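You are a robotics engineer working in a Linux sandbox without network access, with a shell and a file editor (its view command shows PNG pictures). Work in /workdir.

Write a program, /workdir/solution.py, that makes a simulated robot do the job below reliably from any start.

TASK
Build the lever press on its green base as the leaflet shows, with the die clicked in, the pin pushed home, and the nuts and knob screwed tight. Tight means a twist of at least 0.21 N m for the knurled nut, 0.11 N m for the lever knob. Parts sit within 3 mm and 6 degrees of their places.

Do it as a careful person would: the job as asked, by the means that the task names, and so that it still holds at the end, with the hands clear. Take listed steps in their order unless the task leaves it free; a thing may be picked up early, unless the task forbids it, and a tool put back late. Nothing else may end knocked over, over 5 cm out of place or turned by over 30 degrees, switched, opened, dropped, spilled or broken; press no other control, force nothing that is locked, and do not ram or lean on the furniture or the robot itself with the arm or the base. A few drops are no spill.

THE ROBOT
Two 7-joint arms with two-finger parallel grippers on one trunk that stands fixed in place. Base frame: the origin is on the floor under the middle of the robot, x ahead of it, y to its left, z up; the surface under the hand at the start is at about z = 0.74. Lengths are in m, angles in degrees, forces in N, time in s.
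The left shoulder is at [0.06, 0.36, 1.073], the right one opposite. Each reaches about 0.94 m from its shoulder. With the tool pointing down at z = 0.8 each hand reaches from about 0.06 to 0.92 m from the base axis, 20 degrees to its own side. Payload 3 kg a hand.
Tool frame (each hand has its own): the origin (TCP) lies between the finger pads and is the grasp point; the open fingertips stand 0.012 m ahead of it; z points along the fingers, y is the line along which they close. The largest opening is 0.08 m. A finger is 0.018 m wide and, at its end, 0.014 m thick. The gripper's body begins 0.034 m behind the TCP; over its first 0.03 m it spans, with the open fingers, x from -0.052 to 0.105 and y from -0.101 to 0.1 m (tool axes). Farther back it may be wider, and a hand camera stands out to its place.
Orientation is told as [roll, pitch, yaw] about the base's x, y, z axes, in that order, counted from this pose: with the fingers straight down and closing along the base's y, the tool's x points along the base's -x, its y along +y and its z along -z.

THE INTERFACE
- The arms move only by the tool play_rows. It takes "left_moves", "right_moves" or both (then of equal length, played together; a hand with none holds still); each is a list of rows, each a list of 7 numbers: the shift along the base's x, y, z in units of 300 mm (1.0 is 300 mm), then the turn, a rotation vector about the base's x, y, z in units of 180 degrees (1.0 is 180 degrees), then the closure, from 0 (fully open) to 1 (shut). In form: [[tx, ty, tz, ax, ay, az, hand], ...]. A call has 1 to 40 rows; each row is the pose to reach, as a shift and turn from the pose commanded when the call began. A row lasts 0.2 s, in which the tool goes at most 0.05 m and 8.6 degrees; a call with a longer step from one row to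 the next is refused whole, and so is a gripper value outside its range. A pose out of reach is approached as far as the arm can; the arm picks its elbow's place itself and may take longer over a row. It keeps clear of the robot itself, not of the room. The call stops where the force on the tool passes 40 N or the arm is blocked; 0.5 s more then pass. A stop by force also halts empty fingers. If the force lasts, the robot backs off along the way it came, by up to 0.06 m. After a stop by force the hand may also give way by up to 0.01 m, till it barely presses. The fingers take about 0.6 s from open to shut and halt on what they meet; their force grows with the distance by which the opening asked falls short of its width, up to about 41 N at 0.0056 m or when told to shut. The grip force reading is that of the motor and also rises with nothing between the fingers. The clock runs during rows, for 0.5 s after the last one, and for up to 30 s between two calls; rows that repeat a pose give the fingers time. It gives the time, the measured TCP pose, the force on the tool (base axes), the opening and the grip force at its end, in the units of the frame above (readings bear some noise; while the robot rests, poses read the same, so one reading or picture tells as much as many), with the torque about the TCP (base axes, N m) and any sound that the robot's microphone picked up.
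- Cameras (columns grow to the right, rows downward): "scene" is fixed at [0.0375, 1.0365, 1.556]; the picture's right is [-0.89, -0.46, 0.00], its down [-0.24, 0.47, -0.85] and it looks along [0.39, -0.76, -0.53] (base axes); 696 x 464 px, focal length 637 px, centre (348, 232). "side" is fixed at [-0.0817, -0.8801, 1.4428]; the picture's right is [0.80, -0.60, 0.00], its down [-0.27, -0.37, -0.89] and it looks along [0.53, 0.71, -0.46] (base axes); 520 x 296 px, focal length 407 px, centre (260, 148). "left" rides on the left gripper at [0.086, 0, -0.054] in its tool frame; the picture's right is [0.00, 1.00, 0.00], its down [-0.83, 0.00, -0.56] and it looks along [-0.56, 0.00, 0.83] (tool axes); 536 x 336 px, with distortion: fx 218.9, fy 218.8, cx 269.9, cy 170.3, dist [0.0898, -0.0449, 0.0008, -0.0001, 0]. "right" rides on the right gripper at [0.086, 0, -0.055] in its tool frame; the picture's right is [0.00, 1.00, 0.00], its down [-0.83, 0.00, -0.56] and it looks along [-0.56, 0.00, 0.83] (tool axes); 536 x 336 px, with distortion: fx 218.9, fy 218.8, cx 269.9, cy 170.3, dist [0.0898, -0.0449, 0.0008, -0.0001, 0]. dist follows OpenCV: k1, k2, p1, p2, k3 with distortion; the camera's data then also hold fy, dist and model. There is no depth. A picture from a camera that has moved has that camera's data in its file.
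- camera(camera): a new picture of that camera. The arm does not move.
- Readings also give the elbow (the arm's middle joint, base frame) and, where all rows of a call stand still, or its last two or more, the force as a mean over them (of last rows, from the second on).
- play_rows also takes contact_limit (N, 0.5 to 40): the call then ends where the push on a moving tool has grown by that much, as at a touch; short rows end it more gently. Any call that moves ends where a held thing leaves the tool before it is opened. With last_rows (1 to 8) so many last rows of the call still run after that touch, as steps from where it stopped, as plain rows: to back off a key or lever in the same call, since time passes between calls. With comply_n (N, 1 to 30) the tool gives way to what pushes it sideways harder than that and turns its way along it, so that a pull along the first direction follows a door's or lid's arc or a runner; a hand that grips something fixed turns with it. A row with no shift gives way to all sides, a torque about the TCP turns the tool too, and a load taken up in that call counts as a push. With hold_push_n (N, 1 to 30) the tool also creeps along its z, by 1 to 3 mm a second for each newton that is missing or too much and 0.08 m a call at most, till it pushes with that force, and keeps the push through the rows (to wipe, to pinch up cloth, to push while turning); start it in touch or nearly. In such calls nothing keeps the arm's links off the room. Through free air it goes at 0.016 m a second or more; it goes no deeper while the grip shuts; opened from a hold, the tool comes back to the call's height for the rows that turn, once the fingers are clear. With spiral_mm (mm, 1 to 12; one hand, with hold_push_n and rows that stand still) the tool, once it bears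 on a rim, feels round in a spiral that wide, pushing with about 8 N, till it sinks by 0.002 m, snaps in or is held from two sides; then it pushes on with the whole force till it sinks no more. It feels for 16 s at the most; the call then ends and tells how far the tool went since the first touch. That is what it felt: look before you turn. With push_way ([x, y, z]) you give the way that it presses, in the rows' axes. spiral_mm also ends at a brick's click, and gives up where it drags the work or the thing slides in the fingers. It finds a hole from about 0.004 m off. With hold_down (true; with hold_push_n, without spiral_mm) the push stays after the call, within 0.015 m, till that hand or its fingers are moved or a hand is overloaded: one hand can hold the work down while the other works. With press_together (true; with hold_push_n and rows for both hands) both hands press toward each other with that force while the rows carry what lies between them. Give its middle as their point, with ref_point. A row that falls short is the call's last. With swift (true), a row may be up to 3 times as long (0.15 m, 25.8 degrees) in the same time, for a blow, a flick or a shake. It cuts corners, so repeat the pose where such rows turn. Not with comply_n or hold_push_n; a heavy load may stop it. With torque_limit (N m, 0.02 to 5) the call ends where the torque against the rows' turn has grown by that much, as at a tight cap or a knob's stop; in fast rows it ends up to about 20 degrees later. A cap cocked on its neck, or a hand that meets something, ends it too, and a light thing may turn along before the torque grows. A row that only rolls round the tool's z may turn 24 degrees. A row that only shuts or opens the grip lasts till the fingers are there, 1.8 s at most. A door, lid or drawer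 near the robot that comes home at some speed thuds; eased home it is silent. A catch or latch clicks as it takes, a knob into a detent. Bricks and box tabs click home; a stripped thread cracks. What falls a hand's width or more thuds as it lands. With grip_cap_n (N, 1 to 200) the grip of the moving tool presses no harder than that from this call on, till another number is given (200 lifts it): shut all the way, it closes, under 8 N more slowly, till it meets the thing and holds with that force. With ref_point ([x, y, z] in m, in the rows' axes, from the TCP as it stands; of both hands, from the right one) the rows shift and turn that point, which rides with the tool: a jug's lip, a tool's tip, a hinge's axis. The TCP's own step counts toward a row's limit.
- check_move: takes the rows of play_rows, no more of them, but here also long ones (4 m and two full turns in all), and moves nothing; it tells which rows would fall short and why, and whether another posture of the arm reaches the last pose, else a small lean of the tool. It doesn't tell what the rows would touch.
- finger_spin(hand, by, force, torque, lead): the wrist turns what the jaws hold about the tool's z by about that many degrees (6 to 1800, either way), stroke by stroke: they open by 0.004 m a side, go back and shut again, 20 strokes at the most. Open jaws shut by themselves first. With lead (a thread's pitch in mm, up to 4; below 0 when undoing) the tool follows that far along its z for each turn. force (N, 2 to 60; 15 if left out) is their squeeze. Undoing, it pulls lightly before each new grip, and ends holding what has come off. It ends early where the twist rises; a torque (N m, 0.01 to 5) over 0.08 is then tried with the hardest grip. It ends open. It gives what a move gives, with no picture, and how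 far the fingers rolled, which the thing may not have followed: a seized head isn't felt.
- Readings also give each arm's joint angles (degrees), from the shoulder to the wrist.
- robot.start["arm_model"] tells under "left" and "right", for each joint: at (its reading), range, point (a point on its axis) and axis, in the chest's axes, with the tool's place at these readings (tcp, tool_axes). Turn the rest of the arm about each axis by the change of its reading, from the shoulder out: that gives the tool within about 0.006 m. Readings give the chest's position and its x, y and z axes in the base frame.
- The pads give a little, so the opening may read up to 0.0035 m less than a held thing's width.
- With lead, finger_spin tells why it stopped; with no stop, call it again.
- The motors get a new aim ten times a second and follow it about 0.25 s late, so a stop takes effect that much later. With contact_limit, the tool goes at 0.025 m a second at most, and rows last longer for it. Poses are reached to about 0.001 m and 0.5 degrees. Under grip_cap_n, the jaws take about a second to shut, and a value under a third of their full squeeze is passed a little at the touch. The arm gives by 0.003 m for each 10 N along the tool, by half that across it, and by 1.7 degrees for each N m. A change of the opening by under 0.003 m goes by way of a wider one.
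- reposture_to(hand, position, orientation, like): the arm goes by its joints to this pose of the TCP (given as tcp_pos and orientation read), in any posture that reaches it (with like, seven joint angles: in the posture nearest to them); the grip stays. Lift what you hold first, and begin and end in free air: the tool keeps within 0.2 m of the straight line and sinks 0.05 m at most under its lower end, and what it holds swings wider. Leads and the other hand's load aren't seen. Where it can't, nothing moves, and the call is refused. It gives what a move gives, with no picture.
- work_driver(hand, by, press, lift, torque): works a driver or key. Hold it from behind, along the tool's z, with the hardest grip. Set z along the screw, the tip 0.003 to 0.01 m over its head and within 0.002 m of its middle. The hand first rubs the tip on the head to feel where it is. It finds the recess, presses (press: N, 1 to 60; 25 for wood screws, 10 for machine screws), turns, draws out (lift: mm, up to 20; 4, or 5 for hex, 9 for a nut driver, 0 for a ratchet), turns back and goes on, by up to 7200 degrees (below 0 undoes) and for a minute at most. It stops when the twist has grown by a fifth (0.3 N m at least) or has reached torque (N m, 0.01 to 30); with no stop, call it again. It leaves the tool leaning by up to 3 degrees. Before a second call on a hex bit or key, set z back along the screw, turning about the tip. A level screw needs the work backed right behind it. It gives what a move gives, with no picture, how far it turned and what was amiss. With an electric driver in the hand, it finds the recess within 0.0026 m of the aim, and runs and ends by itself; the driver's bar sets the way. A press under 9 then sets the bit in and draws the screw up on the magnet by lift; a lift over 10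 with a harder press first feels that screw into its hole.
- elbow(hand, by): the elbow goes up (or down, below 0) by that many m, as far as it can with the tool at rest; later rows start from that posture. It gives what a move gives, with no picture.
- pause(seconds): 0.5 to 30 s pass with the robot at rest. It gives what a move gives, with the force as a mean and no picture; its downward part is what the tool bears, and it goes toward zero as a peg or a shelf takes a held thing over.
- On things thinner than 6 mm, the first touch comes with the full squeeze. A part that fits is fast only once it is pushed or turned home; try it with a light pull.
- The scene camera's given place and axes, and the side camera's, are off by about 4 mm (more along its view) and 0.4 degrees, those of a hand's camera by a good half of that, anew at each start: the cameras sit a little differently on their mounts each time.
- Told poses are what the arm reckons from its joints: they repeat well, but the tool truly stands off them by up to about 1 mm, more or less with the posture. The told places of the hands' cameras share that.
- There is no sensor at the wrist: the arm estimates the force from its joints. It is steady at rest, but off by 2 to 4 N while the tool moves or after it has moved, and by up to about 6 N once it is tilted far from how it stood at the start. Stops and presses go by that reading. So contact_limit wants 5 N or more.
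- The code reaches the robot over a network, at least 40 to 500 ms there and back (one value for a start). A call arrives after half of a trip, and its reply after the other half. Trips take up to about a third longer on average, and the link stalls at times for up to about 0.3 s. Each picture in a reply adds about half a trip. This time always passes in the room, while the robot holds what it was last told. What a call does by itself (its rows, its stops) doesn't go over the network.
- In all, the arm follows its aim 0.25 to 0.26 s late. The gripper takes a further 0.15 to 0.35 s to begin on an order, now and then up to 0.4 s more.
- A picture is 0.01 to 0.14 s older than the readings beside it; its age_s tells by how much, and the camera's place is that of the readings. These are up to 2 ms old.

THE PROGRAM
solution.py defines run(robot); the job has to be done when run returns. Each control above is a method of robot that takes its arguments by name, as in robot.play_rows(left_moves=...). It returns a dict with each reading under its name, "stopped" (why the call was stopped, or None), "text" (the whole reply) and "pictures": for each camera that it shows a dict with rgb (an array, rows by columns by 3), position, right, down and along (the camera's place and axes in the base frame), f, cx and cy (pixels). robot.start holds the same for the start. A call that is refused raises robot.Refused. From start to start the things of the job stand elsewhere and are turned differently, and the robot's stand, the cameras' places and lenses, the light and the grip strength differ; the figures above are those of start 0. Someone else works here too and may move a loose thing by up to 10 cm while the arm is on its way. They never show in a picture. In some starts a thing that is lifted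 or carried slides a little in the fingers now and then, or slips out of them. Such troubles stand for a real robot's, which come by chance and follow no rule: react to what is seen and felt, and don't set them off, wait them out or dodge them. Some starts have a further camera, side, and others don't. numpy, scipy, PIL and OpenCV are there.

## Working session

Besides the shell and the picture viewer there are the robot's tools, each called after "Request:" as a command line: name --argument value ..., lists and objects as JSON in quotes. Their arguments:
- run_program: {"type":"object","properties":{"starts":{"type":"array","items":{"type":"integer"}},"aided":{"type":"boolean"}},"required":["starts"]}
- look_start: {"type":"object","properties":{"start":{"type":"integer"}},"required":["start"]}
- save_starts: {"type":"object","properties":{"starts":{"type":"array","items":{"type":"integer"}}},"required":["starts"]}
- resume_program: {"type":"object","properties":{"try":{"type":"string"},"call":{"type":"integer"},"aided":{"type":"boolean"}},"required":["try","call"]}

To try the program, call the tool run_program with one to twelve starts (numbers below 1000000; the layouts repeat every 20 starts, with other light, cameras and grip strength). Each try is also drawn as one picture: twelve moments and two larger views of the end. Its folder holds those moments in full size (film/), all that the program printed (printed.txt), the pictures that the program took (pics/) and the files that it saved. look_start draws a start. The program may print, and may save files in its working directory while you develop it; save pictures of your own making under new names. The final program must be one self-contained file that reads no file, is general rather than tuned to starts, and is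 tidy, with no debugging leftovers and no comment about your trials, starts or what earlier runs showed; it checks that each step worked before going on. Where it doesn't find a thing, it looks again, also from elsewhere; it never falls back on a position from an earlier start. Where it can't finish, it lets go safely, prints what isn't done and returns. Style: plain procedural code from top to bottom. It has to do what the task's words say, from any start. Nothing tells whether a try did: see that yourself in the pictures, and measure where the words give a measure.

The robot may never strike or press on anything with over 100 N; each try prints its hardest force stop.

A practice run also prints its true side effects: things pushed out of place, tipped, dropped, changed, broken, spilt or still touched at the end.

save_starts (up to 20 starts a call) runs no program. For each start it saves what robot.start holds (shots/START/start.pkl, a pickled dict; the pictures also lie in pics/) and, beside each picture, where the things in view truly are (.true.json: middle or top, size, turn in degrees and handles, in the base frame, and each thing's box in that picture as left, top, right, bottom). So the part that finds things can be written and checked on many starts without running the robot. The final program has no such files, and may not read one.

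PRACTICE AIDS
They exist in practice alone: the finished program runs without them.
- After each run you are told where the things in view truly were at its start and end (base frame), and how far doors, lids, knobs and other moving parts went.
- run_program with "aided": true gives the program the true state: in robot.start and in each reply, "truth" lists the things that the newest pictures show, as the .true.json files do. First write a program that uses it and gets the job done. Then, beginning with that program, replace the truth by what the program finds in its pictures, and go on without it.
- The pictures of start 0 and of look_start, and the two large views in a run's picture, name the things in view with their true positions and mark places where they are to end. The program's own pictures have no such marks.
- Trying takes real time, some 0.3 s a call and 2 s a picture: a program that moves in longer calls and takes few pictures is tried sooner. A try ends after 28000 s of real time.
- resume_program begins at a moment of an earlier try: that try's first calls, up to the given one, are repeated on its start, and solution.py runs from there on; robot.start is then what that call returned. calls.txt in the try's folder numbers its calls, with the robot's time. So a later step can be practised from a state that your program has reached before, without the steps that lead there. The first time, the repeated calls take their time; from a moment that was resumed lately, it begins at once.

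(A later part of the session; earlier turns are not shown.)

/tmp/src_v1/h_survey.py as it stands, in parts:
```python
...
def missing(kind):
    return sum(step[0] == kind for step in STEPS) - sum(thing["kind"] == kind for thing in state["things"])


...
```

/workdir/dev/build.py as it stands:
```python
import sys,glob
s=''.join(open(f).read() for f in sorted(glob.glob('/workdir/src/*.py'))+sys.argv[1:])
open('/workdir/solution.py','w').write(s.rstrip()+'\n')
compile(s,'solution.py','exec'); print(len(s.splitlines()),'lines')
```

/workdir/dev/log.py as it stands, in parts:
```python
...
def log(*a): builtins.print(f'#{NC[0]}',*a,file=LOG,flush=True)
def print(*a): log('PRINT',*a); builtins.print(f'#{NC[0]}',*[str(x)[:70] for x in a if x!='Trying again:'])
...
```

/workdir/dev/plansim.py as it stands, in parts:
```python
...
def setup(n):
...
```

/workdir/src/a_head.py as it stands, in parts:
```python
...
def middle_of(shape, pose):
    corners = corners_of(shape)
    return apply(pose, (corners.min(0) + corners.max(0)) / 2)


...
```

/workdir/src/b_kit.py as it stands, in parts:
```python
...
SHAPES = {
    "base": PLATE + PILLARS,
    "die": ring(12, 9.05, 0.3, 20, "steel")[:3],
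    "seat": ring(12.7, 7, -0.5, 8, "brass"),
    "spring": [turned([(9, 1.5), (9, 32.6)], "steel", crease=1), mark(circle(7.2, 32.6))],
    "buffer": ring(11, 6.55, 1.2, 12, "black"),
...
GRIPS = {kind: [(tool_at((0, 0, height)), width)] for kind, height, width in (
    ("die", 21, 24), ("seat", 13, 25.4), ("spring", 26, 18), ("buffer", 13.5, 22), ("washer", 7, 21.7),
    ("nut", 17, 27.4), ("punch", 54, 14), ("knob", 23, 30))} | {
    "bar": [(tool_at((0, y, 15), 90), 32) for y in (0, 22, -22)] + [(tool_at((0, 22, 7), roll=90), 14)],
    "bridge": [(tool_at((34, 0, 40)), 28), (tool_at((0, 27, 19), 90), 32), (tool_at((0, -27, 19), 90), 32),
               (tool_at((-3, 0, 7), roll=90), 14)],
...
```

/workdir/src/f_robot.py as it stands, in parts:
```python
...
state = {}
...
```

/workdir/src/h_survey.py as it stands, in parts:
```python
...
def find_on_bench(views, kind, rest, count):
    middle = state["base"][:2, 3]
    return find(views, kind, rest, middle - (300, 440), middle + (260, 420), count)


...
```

```bash
cd /workdir; cp -r src /tmp/src_v2a; grep -vE "play|took|lineup" runs/020_start28/log.txt | sed -E 's/  +/ /g; s/array//g' | cut -c1-190
```

```text
#75 spot 18 s [('bar', -74, 232, 0, 65), ('seat', -124, -63, 0, 0), ('buffer', 89, 50, 0, 0), ('buffer', 79, 96, 0, 0), ('knob', -211, -263, 0, 0), ('nut', 80, -211, 0, 0), ('washer', -147, 
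#75 base [644.7 140.1 739.4] -0.13 leaflet [198.9 -38.4 0. 0.4 0. ]
#76 PLAN die left final cost 5.9 pick [-198.3 105.7 21. -40. 180. ] put [ 0. 0. 29. -58.1 180. ] gripcost 0.0 1.1 s [ 1. 7. -10. 132. -2. 61. -8.]
#85 held die [0. 0. 0. 0. 0.] near [-0. -0. 0. -0.] scores 0.77 0.77 w 23.0 (([-0. , 0. , 0.1]), 0)
#85 way 17 z [51, 60, 86, 98, 106, 132] 0.2 s
#88 held die [0. 0. 0. 0. 0.] near [-0. -0.1 0. -0. ] scores 0.73 0.72 w 23.0 (([-0.5, 0.3, -0.4]), 0)
#97 CHECK die 0.0 home 0.81 [ 0.1 -0.3 0.3 0. 0. 0. ] raised 0.82 [-1.4 -0.3 1.6] [[0.0, -0.0, 19.0, 58.0, 0]]
#98 PLAN seat left final cost 2.8 pick [-115. 328. 13. -46. 180.] put [ 0.1 48. 79. -34.1 180. ] gripcost 0.0 1.0 s [ 39. 24. -20. 132. -33. 2. 55.]
#107 held seat [0. 0. 0. 0. 0.] near [ 0. 0. 0. -0.] scores 0.73 0.73 w 24.3 (([0.1, 0.3, 0.2]), 0)
#107 way 18 z [38, 50, 52, 75, 132] 0.2 s
#110 held seat [0. 0. 0. 0. 0.] near [0. 0. 0. 0.] scores 0.7 0.7 w 24.3 (([-0.2, 0.1, -0. ]), 0)
#118 CHECK seat 0.0 home 0.79 [-0. -0.3 -0. 0. 0. 0. ] raised 0.81 [-1.5 -0.2 1.8] [[-124.0, -64.0, 5.0, 67.0, 0], [0.0, 48.0, 19.0, 107.0, 0]]
#120 PLAN seat right final cost 3.0 pick [-124. -63.3 13. 56. 180. ] put [ -0.1 -48. 79. 55.9 180. ] gripcost 0.0 0.9 s [ -6. -8. -17. 127. -3. 60. -42.]
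#129 held seat [0. 0. 0. 0. 0.] near [ 0. -0. 0. 0.] scores 0.73 0.73 w 24.9 (([-0.4, -0.6, 0.4]), 0)
#129 way 9 z [38, 69, 130, 132] 0.2 s
#131 held seat [0. 0. 0. 0. 0.] near [ 0. -0. 0. -0.] scores 0.71 0.7 w 24.9 (([ 0.5, -0.4, 0.1]), 0)
#139 CHECK seat 0.0 home 0.85 [ 0.4 -0. 1.4 0. 0. 0. ] raised 0.85 [-1.1 -0. 2.9] [[0.0, -48.0, 19.0, 60.0, 0], [0.0, 48.0, 19.0, 107.0, 0]]
#141 PLAN spring left final cost 4.6 pick [-203. 310.2 26. -22. 180. ] put [ 0.1 48. 79. -40.1 180. ] gripcost 0.0 0.9 s [ 33. -13. -54. 127. -12. 61. -34.]
#150 held spring [0. 0. 0. 0. 0.] near [ 0. -0. -0. -0.] scores 0.85 0.85 w 17.3 (([ 0.1, 0. , -1.1]), 0)
#150 way 19 z [37, 42, 50, 52, 75, 144, 146] 0.2 s
#153 held spring [0. 0. 0. 0. 0.] near [ 0. -0.1 -0. -0. ] scores 0.73 0.73 w 17.3 (([-0.3, 0. , -0.3]), 0)
#161 CHECK spring 0.0 home 0.48 [-0.2 -0.1 -0.5 0. 0. 0. ] raised 0.45 [-1.2 -0.1 2.6] [[-222.0, 19.0, 18.0, -88.0, 0], [0.0, 48.0, 40.0, 69.0, 0]]
#162 PLAN spring left final cost 4.8 pick [-222.7 18.9 26. -46. 180. ] put [ -0.1 -48. 79. -46.1 180. ] gripcost 0.0 0.9 s [ 54. 22. -32. 137. 21. 1. 6.]
#171 held spring [0. 0. 0. 0. 0.] near [ 0. -0. 0. -0.] scores 0.87 0.87 w 17.5 (([ 0.4, 0.2, -1. ]), 0)
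#171 way 23 z [36, 38, 42, 67, 86, 142, 146] 0.3 s
#174 held spring [0. 0. 0. 0. 0.] near [ 0. 0. 0. -0.] scores 0.81 0.81 w 17.5 (([ 0.4, -0.9, -0.7]), 0)
#182 CHECK spring 0.0 home 0.48 [0.1 0.9 0.3 0. 0. 0. ] raised 0.40 [-0.1 1.1 3.2] [[0.0, -47.0, 40.0, -85.0, 0], [0.0, 48.0, 40.0, 69.0, 0]]
#183 PLAN pin left RELAY cost 16.1 pick [-108.6 -16.6 13. -73.8 180. ] put [-179.8 170.3 13. -30. 180. ] gripcost 0.0 1.4 s [ 77. 34. -45. 127. 40. 10. 3.]
#192 held pin [0. 0. 0. 0. 0.] near [ 0. -0. -0. -0.] scores 0.87 0.87 w 14.7 (([ 0.5, -0.2, -0.4]), 90)
#192 way 17 z [25, 39, 41, 51, 52, 68] 0.2 s
#194 held pin [0. 0. 0. 0. 0.] near [ 0. -0. -0. -0.] scores 0.75 0.75 w 14.7 (([ 0.2, -0.8, -0. ]), 90)
#198 PLAN bar left final cost 0.9 pick [-74. 232.4 15. -24.9 180. ] put [ 0. 0. 73. -90.1 180. ] gripcost 0.0 0.7 s [ 60. 21. -44. 150. 46. 20. -56.]
#202 PRINT Trying again: the bar is not where it was seen
#206 REPOSTURE left [49.4, -22.1, -67.7, 126.8, -22.9, 63.7, -26.0] -> [-22.2, -7.6, -1.3, 127.5, -0.1, 60.0, -43.4] None
#215 CHECK bar None home 0.05 [ 0.2 0.3 -0.7 0. 0. -0. ] raised 0.15 [ 0.1 1.7 54.1] [[-158.0, 245.0, 8.0, -27.0, 0]]
#239 LIES bar 4 views at [-158.1 245.4 7.3] score 0.96 (([-157.7, 245.1, 7.5]), ([-117.6, 0. ]), 0) [[-158.0, 245.0, 8.0, -27.0, 0]] 23 s
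#240 PLAN bar left final cost 0.9 pick [-157.7 245.1 15.2 -27.6 180. ] put [ 0. 0. 73. -90.1 180. ] gripcost 0.0 0.7 s [-58. 5. 54. 154. -21. 21. 65.]
#249 held bar [0. 0. 0. 0. 0.] near [-0. -0. 0. -0.] scores 0.88 0.88 w 31.9 (([-0.4, 0.4, 0.5]), 0)
#249 way 29 z [26, 32, 36, 52, 109, 133, 134, 135] 0.3 s
#252 held bar [0. 0. 0. 0. 0.] near [-0. -0. 0. -0.] scores 0.78 0.78 w 31.9 (([-0.1, 0.2, 0.6]), 0)
#260 CHECK bar 0.0 home 0.90 [ 0.2 -0. -0.1 0. 0. 0.1] raised 0.89 [-0.5 0. 0.5] [[0.0, -0.0, 64.0, -90.0, 0]]
#261 PLAN buffer left final cost 4.6 pick [ 78.7 96.3 13.5 -106. 180. ] put [ 0.1 48. 85. -40.1 180. ] gripcost 0.0 0.7 s [ 4. 17. 14. 130. -54. 14. 68.]
#271 held buffer [0. 0. 0. 0. 0.] near [-0. -0. -0. -0.] scores 0.79 0.79 w 20.5 (([-0.1, -0.2, -0.7]), 0)
#271 way 18 z [25, 34, 37, 52, 94, 133, 134] 0.2 s
#274 held buffer [0. 0. 0. 0. 0.] near [ 0. 0. -0. -0.] scores 0.55 0.55 w 20.5 (([-0.2, 0.2, -1.3]), 0)
#282 CHECK buffer 0.0 home 0.74 [-0.1 0.1 -0.2 0. 0. 0. ] raised 0.67 [-1.3 0.1 2.3] [[0.0, 48.0, 77.0, 138.0, 0], [88.0, 50.0, 7.0, -120.0, 0]]
#283 PLAN buffer left final cost 5.8 pick [ 88.6 50. 13.5 -154. 180. ] put [ -0.1 -48. 85. -28.1 180. ] gripcost 0.0 0.6 s [ -4. 14. 18. 134. -51. 12. 60.]
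#293 held buffer [0. 0. 0. 0. 0.] near [-0. -0. -0. 0.] scores 0.69 0.69 w 20.6 (([-0.1, 0. , -2.4]), 3)
#293 way 25 z [24, 32, 45, 47, 84, 85, 86, 94, 132, 134] 0.2 s
#296 held buffer [0. 0. 0. 0. 0.] near [ 0. -0. -0.1 0. ] scores 0.52 0.45 w 20.6 (([-0.8, -0.1, -2.2]), 3)
#304 CHECK buffer 0.0 home 0.72 [-0.1 -0.3 -0.2 0. 0. 0. ] raised 0.67 [-1.4 -0.2 2.1] [[0.0, 48.0, 77.0, 138.0, 0], [0.0, -49.0, 77.0, 6.0, 0]]
#305 PLAN punch left final cost 0.2 pick [-126.2 108.3 60. -40. 180. ] put [ 0. 0. 101. -52.1 180. ] gripcost 0.0 0.6 s [ 4. 19. 20. 126. -52. 20. 70.]
#314 held punch [0. 0. 0. 0. 0.] near [ 0. -0. 0. -0.] scores 0.64 0.64 w 13.5 (([-0.5, 0.3, 0.3]), 0)
#314 way 10 z [83, 91, 93, 133, 135] 0.2 s
#316 held punch [0. 0. 0. 0. 0.] near [-0. 0.1 -0. 0. ] scores 0.57 0.57 w 13.4 (([-0.2, -0.3, 0.1]), 0)
#323 CHECK punch 0.0 home 0.62 [0.1 0.3 0.4 0. 0. 0. ] raised 0.59 [-1.3 0.3 1.8] [[0.0, -0.0, 81.0, -132.0, 0]]
#324 PLAN bridge left final cost 0.6 pick [ -28.3 -223.9 40. -31.2 180. ] put [ 34. -0.1 123.5 -0.1 180. ] gripcost 0.0 0.4 s [ 6. 15. 13. 131. -47. 15. 62.]
#333 held bridge [0. 0. 0. 0. 0.] near [ 0. -0. 0. 0.] scores 0.83 0.83 w 28.0 (([-0.6, -0.5, -0.5]), 0)
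#333 way 15 z [52, 56, 122, 159, 160, 165, 166] 0.2 s
#335 held bridge [0. 0. 0. 0. 0.] near [-0. -0. 0.1 -0. ] scores 0.82 0.81 w 28.0 (([-0.4, -0.4, 0.2]), 0)
#343 CHECK bridge 0.0 home 0.77 [-0.8 0.1 0.3 0. 6.3 -0. ] raised 0.76 [-1.4 0.2 0.9] [[17.0, -0.0, 107.0, -90.0, 6]]
#344 PLAN washer left final cost 6.2 pick [-147. -118.7 25. -64. 180. ] put [ 0.1 48. 111. -46.1 180. ] gripcost 0.0 0.5 s [ 3. 13. 17. 129. -40. 18. 55.]
#353 held washer [0. 0. 0. 0. 0.] near [ 0. -0. 0. -0.] scores 0.72 0.72 w 20.8 (([-0. , 0. , -0.2]), 1)
#353 way 27 z [24, 31, 48, 59, 75, 121, 132, 136] 0.2 s
#356 held washer [0. 0. 0. 0. 0.] near [-0. 0. -0. -0.] scores 0.68 0.68 w 20.8 (([ 0.1, 0.2, -0.4]), 1)
#363 CHECK washer 0.0 home 0.60 [0.1 0.1 0.5 0. 0. 0. ] raised 0.48 [-1.1 -0. 3.1] [[0.0, 48.0, 101.0, -93.0, 6], [-165.0, -165.0, 21.0, -111.0, 0]]
#365 PLAN washer right final cost 6.2 pick [-165.5 -165.5 25. 50. 180. ] put [ -0.1 -48. 111. 73.9 180. ] gripcost 0.0 0.4 s [ 13. -10. -35. 128. -6. 60. -38.]
#374 held washer [0. 0. 0. 0. 0.] near [-0. 0. 0. -0.] scores 0.74 0.73 w 20.9 (([-0.3, -0.2, -0.1]), 1)
#374 way 14 z [31, 49, 75, 121, 132] 0.2 s
#376 held washer [0. 0. 0. 0. 0.] near [-0. 0. 0. 0.] scores 0.75 0.76 w 20.9 (([0.3, 0.1, 0.9]), 1)
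#383 CHECK washer 0.0 home 0.52 [0.2 0.1 0.9 0. 0. 0. ] raised 0.58 [-1. 0.1 3.3] [[0.0, 48.0, 101.0, -94.0, 6], [0.0, -48.0, 101.0, -87.0, 6]]
#385 PLAN nut left final cost 2.4 pick [-178.7 -443.1 17. -70. 180. ] put [ 0.1 48. 126. -40.1 180. ] gripcost 0.0 0.3 s [-24. -8. 1. 128. 0. 60. -44.]
#395 held nut [0. 0. 0. 0. 0.] near [ 0. -0. -0. -0.] scores 0.86 0.86 w 26.3 (([ 0.5, -0.1, -0. ]), 0)
#395 way 31 z [29, 33, 80, 86, 121, 132, 137, 138, 143, 156] 0.3 s
#398 held nut [0. 0. 0. 0. 0.] near [ 0. -0. -0. -0.] scores 0.84 0.84 w 26.3 (([-0.4, -0.1, 0.1]), 0)
#466 CHECK nut 0.0 home 0.79 [ 0. -0.1 0. 0. 0. 0. ] raised 0.78 [-1.5 -0.2 1.4] [[0.0, 48.0, 111.0, -151.0, 0], [79.0, -210.0, 9.0, 5.0, 0]]
#468 PLAN nut right final cost 0.6 pick [ 80.5 -210.8 17. 44. 180. ] put [ -0.1 -48. 126. 55.9 180. ] gripcost 0.0 0.2 s [ 33. -14. -54. 128. -12. 61. -34.]
#477 held nut [0. 0. 0. 0. 0.] near [ 0. 0. -0. 0.] scores 0.84 0.84 w 26.5 (([ 1.1, -0.6, -0.1]), 0)
#477 way 19 z [29, 34, 64, 75, 126, 137, 138] 0.2 s
#480 held nut [0. 0. 0. 0. 0.] near [ 0. 0. -0. -0.] scores 0.81 0.81 w 26.5 (([ 0.9, -0.4, -0.1]), 0)
#549 CHECK nut 0.0 home 0.82 [0.2 0.1 0.8 0. 0. 0. ] raised 0.81 [-1.3 0. 2.2] [[0.0, 48.0, 111.0, -151.0, 0], [0.0, -48.0, 111.0, -4.0, 0]]
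#550 PLAN lever right final cost 4.3 pick [ 65.6 -338.1 13.5 -2.3 180. ] put [ 1. -0. 128.5 -0.1 180. ] gripcost 0.0 0.1 s [ 80. 36. -42. 105. 11. 30. 39.]
#559 held lever [0. 0. 0. 0. 0.] near [-0. -0. 0. 0.] scores 0.89 0.89 w 11.9 (([ 0.2, -0.5, -0.3]), 0)
#559 way 27 z [25, 30, 96, 111, 143, 158, 159] 0.2 s
#562 held lever [0. 0. 0. 0. 0.] near [-0. 0. -0. 0.] scores 0.82 0.82 w 11.9 (([-0.2, -0.3, -0.9]), 0)
#569 CHECK lever 0.0 home 0.68 [-0.4 0.2 -0.5 0. 0. 0.1] raised 0.67 [-1.7 0.2 1.5] [[-12.0, -0.0, 125.0, -90.0, 1]]
#571 REPOSTURE right [58.1, -32.6, -73.0, 125.8, -33.6, 68.5, -18.1] -> [-22.3, -7.6, -1.2, 127.6, -0.1, 59.8, -43.4] None
#572 PLAN pin left final cost 12.8 pick [-179.8 170.3 13. -30. 180. ] put [ 35.2 -26.1 127.2 -90.1 168. ] gripcost 0.0 0.1 s [-12. -8. -11. 128. -2. 60. -42.]
#581 held pin [0. 0. 0. 0. 0.] near [-0. 0. 0. -0.] scores 0.91 0.91 w 14.6 (([ 0.8, 0.2, -0.1]), 90)
#581 way 33 z [25, 26, 27, 29, 87, 102, 146, 161, 163] 0.2 s
#585 held pin [0. 0. 0. 0. 0.] near [-0. -0. -0. -0.] scores 0.69 0.69 w 14.6 (([ 0.7, -0.1, -1.1]), 90)
#595 CHECK pin 0.0 home 0.74 [-0.8 -0.5 -0.4 0. -0. -0. ] raised 0.68 [-0.8 -1.5 -0.5] [[33.0, -8.0, 122.0, 166.0, 93]]
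#597 PLAN knob right final cost 0.4 pick [-211.2 -263.3 23. 50. 180. ] put [-83. 0.2 156. 61.9 180. ] gripcost 0.0 0.2 s [-22. -8. -1. 128. -0. 60. -43.]
#606 held knob [0. 0. 0. 0. 0.] near [-0. -0. 0. -0.] scores 0.68 0.68 w 29.0
#606 way 23 z [35, 39, 49, 95, 106, 168, 169] 0.2 s
#609 held knob [0. 0. 0. 0. 0.] near [0. 0.1 0. 0. ] scores 0.61 0.61 w 29.0
#684 CHECK knob 0.0 home 0.77 [-0.1 0.3 0.1 0. 0. 0. ] raised 0.75 [-1.4 0.2 2.2] []
#685 PRINT The press is built.
#685 END cpu 96 t 1290.1
```

View /workdir/runs/020_start28/film.png

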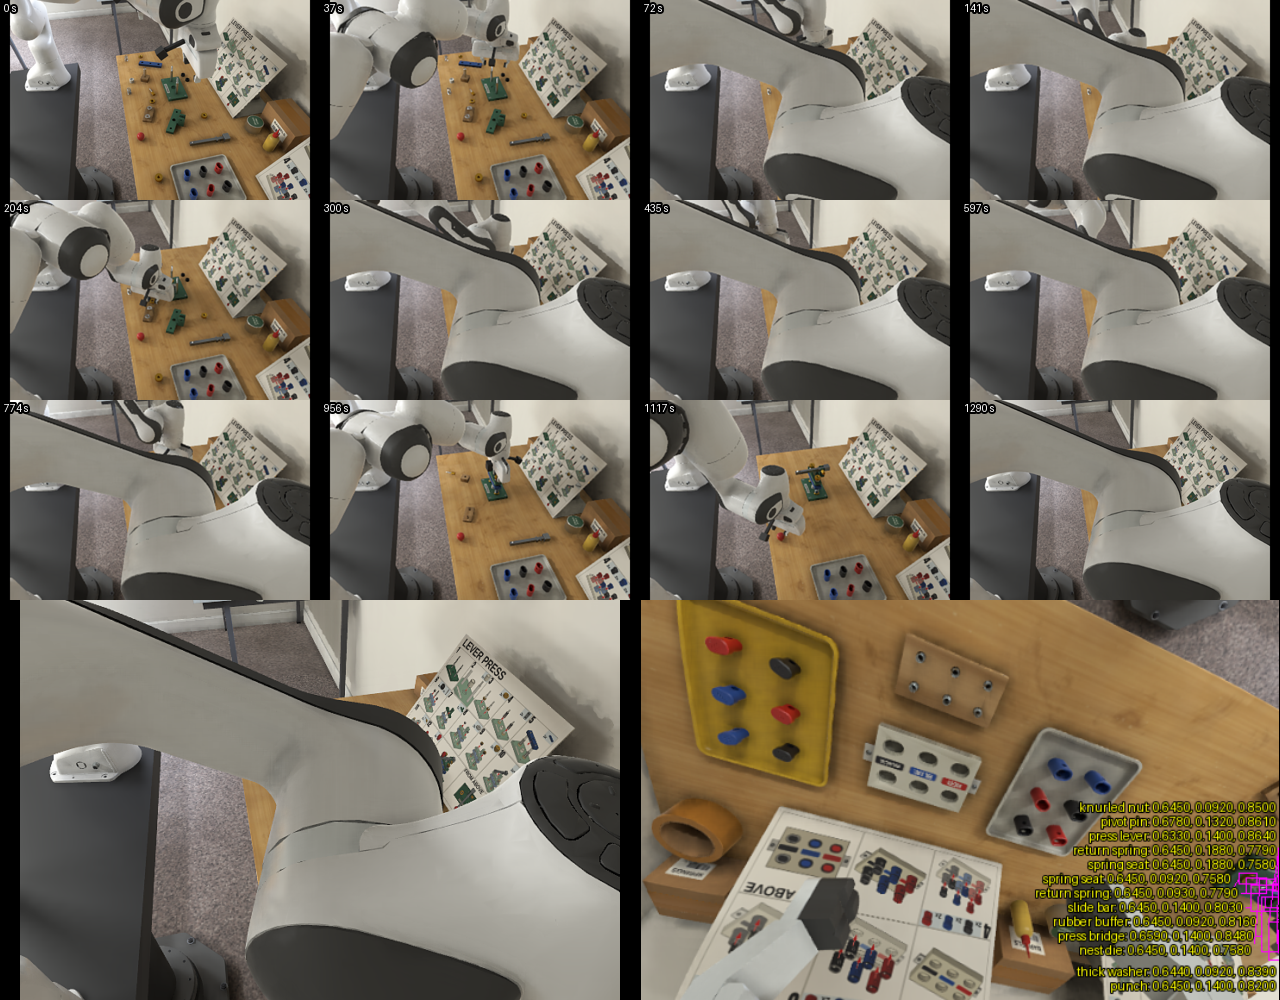

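```bash
cd /workdir && cat > dev/sum.sh <<'EOF'
#!/bin/bash
# short digest of runs: sum.sh 021
for d in /workdir/runs/$1_start*; do echo "== $(basename $d)"; grep -E "PRINT|SLID|LIES|RELAY|REFUSED|END|Error|left the tool|out of reach|spiral|passed|blocked| check " $d/log.txt | sed -E 's/  +/ /g; s/array//g; s/gripcost.*//; s/ F \[.*\] Mz/ Mz/' | cut -c1-${2:-170}; done
EOF
chmod +x dev/sum.sh; awk '/^#(39[89]|4[0-6][0-9]|58[5-9]|59[0-2]|6[0-8][0-9]) +play/' runs/020_start28/log.txt | sed -E 's/  +/ /g; s/stopped in row//; s/\((left|right) hand\)//' | cut -c1-185
```

```text
#402 play l 18 {'contact_limit': 5} t 725.5 [ -0.3 47.6 126.7] [0.0, 0.2, 38.7] F [0.3, 1.2, -1.1] Mz -0.01 w 26.3 26.1  11 : the force on the tool changed by as much as was asked; the 
#404 play l 9 {'contact_limit': 7} t 733.6 [ 0.7 48.1 125.6] [-0.1, 0.2, -161.5] F [-0.9, 3.7, -1.2] Mz 0.06 w 26.3 26.5  6 : the force on the tool changed by as much as was asked; the 
#410 play l 12 {'torque_limit': 0.36} t 745.5 [ 0.6 48. 124.6] [-0.4, 0.0, -161.5] F [-1.0, 4.4, -1.0] Mz 0.06 w 27.4 26.0
#415 play l 12 {'torque_limit': 0.36} t 756.5 [ 1.4 48.3 123.7] [-0.2, 0.1, -161.5] F [4.8, 3.7, -1.4] Mz -0.11 w 26.3 26.2
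#420 play l 12 {'torque_limit': 0.36} t 767.0 [ 1.2 48.3 122.9] [-0.1, 0.0, -161.5] F [2.0, 1.2, -1.5] Mz -0.02 w 27.3 25.5
#425 play l 12 {'torque_limit': 0.36} t 777.2 [ 0.4 48.2 122.3] [0.1, 0.1, -161.5] F [3.7, 3.5, -1.7] Mz -0.1 w 26.3 25.7
#430 play l 12 {'torque_limit': 0.36} t 788.1 [ 0.4 48.1 121.7] [-0.1, 0.0, -161.6] F [3.4, 3.0, -0.3] Mz -0.07 w 27.3 26.3
#435 play l 12 {'torque_limit': 0.36} t 798.4 [ 0.6 48. 121. ] [0.1, 0.0, -161.8] F [0.4, 4.3, 0.1] Mz -0.02 w 26.3 25.7
#440 play l 12 {'torque_limit': 0.36} t 808.6 [ 0.8 47.9 120.5] [-0.2, 0.0, -161.8] F [0.2, 5.7, 0.1] Mz -0.15 w 27.3 25.8
#445 play l 12 {'torque_limit': 0.36} t 819.0 [ 0.8 48.1 120. ] [-0.1, 0.0, -162.0] F [3.0, 2.0, -1.0] Mz -0.09 w 26.3 26.0
#450 play l 12 {'torque_limit': 0.36} t 830.5 [ -1. 47.2 119.6] [0.0, 0.0, -150.3] F [3.4, 2.4, -1.9] Mz -0.04 w 26.3 25.9  12 : the torque grew by the amount asked; the commanded pose 
#455 play l 27 {'torque_limit': 0.35} t 839.4 [ -0.7 47.7 119.7] [0.2, -0.1, 28.9] F [0.3, 1.8, -1.8] Mz 0.06 w 26.3 26.6  6 : the torque grew by the amount asked; the commanded pose is
#460 play l 27 {'torque_limit': 0.35} t 846.7 [ -0. 47.7 119.6] [0.0, 0.1, 28.5] F [0.0, 1.7, -0.3] Mz 0.07 w 26.3 25.8  7 : the torque grew by the amount asked; the commanded pose is n
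#587 play l 20 {'contact_limit': 6} t 1093.5 [ 35.3 -32.7 127.4] [-12.2, 0.0, -90.4] F [-0.3, -0.6, -1.4] Mz -0.03 w 14.6 26.0
#588 play l 6 {'contact_limit': 6} t 1095.4 [ 35.2 -26.9 126.5] [-12.2, -0.1, -90.4] F [-2.0, -4.0, -2.9] Mz -0.03 w 14.6 26.3
#589 play l 8 {'hold_push_n': 12} t 1097.7 [ 34.3 -26.8 127. ] [-12.2, -0.3, -90.6] F [1.6, -13.0, -4.2] Mz -0.05 w 14.6 25.5
#602 play r 2 {'contact_limit': 8} t 1120.2 [-211.3 -263.7 22.8] [0.2, -0.1, 50.0] F [1.2, -1.4, 0.4] Mz 0.41 w 42.9 0.0
#605 play r 2 {'contact_limit': 15} t 1123.7 [-211.5 -263.9 38.6] [0.2, -0.1, 50.0] F [0.3, 0.6, -2.6] Mz 0.05 w 29.0 25.5
#613 play r 17 {'contact_limit': 5} t 1142.8 [-82.3 -0. 154.5] [-0.1, -0.3, -170.4] F [0.0, 2.2, 1.0] Mz 0.27 w 29.0 26.3  13 : the force on the tool changed by as much as was asked; th
#615 play r 20 {'contact_limit': 7} t 1152.8 [-82.3 0.4 161. ] [0.0, -0.4, -10.0] F [4.5, -1.0, -3.5] Mz 0.07 w 29.0 25.3  15 : the force on the tool changed by as much as was asked; th
#621 play r 12 {'torque_limit': 0.3} t 1164.6 [-83. -0.1 155.6] [0.0, 0.0, -10.3] F [0.0, 0.0, 0.9] Mz 0.2 w 28.8 26.2
#626 play r 12 {'torque_limit': 0.3} t 1175.5 [-82.7 -0.2 155. ] [0.0, 0.1, -10.5] F [-0.7, 0.5, -0.8] Mz -0.04 w 28.7 26.1
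#631 play r 12 {'torque_limit': 0.3} t 1186.0 [-82.9 0.3 154.1] [0.0, 0.0, -10.6] F [1.9, 0.5, -0.1] Mz 0.09 w 28.6 25.9
#636 play r 12 {'torque_limit': 0.3} t 1197.1 [-82.9 0.7 154.1] [-0.2, 0.2, -10.3] F [0.6, 1.3, -1.2] Mz 0.07 w 28.9 25.9
#641 play r 12 {'torque_limit': 0.3} t 1207.3 [-83. -0.2 152.9] [0.2, -0.1, -10.4] F [0.8, 1.7, 0.0] Mz 0.19 w 28.9 26.1
#646 play r 12 {'torque_limit': 0.3} t 1217.5 [-82.6 -0.7 152.5] [0.3, 0.0, -10.8] F [3.5, 0.4, -1.3] Mz 0.19 w 28.8 26.5
#651 play r 12 {'torque_limit': 0.3} t 1228.0 [-83.2 -0.1 152.1] [0.1, 0.0, -10.4] F [0.7, -0.4, -0.6] Mz 0.22 w 28.6 26.3
#656 play r 12 {'torque_limit': 0.3} t 1238.8 [-82.3 0.3 152. ] [-0.2, 0.0, -10.5] F [3.7, -0.4, -1.3] Mz 0.08 w 28.7 25.6
#661 play r 12 {'torque_limit': 0.3} t 1249.3 [-83.2 0.5 151.7] [0.1, -0.3, -10.3] F [2.5, 0.6, 0.7] Mz 0.26 w 29.0 25.5
#666 play r 12 {'torque_limit': 0.3} t 1258.3 [-83.6 0.5 151.7] [-0.3, 0.1, 160.8] F [-1.0, -0.3, 1.0] Mz 0.02 w 28.8 26.8  4 : the torque grew by the amount asked; the commanded pose i
#672 play r 27 {'torque_limit': 0.3} t 1266.3 [-83.1 -0.2 151.2] [0.1, -0.3, -174.1] F [0.0, -0.9, -1.3] Mz -0.09 w 28.8 26.3  4 : the torque grew by the amount asked; the commanded pos
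#677 play r 27 {'torque_limit': 0.3} t 1273.7 [-83.2 0.9 151.4] [-0.1, -0.2, 179.0] F [0.5, 0.1, -0.5] Mz 0.05 w 28.7 25.8  6 : the torque grew by the amount asked; the commanded pose i
```

```bash
cd /workdir && cat > /tmp/t4.py <<'EOF'
__name__='x'
exec(open('/workdir/dev/plansim.py').read())
find_leaflet=lambda *a: None
mkview=lambda *a: None
for n in range(20):
    setup(n); P=np.array([middle_of(SHAPES[t['kind']],t['pose'])[:2]-state['base'][:2,3] for t in state['things']])
    print(n,P.min(0).round(),P.max(0).round(),state['things'][P[:,1].argmin()]['kind'],[k for k in GRIPS if missing(k)],end=' | ')
EOF
python /tmp/t4.py; sed -i 's/middle - (300, 440), middle + (260, 420), count/middle - (290, 510), middle + (260, 410), count/' src/h_survey.py; python dev/build.py dev/log.py
```

```text
0 [-198. -319.] [132. 307.] lever [] | 1 [-229. -339.] [121. 310.] lever [] | 2 [-236. -340.] [ 93. 328.] lever [] | 3 [-210. -233.] [128. 339.] bridge ['knob'] | 4 [-214. -348.] [136. 333.] nut ['knob'] | 5 [-232. -239.] [116. 301.] bridge ['knob'] | 6 [-214. -294.] [121. 305.] lever ['knob'] | 7 [-202. -338.] [131. 314.] lever [] | 8 [-223. -443.] [ 89. 328.] nut [] | 9 [-208. -343.] [101. 309.] lever [] | 10 [-210. -304.] [150. 271.] lever ['knob'] | 11 [-214. -334.] [ 95. 356.] lever [] | 12 [-220. -279.] [163. 331.] lever [] | 13 [-215. -319.] [159. 291.] lever ['knob'] | 14 [-206. -321.] [150. 360.] knob [] | 15 [-177. -324.] [131. 320.] lever ['knob'] | 16 [-233. -346.] [129. 282.] nut [] | 17 [-247. -359.] [120. 341.] nut ['knob'] | 18 [-212. -324.] [140. 333.] lever [] | 19 [-225. -320.] [147. 293.] knob [] | 1648 lines
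```

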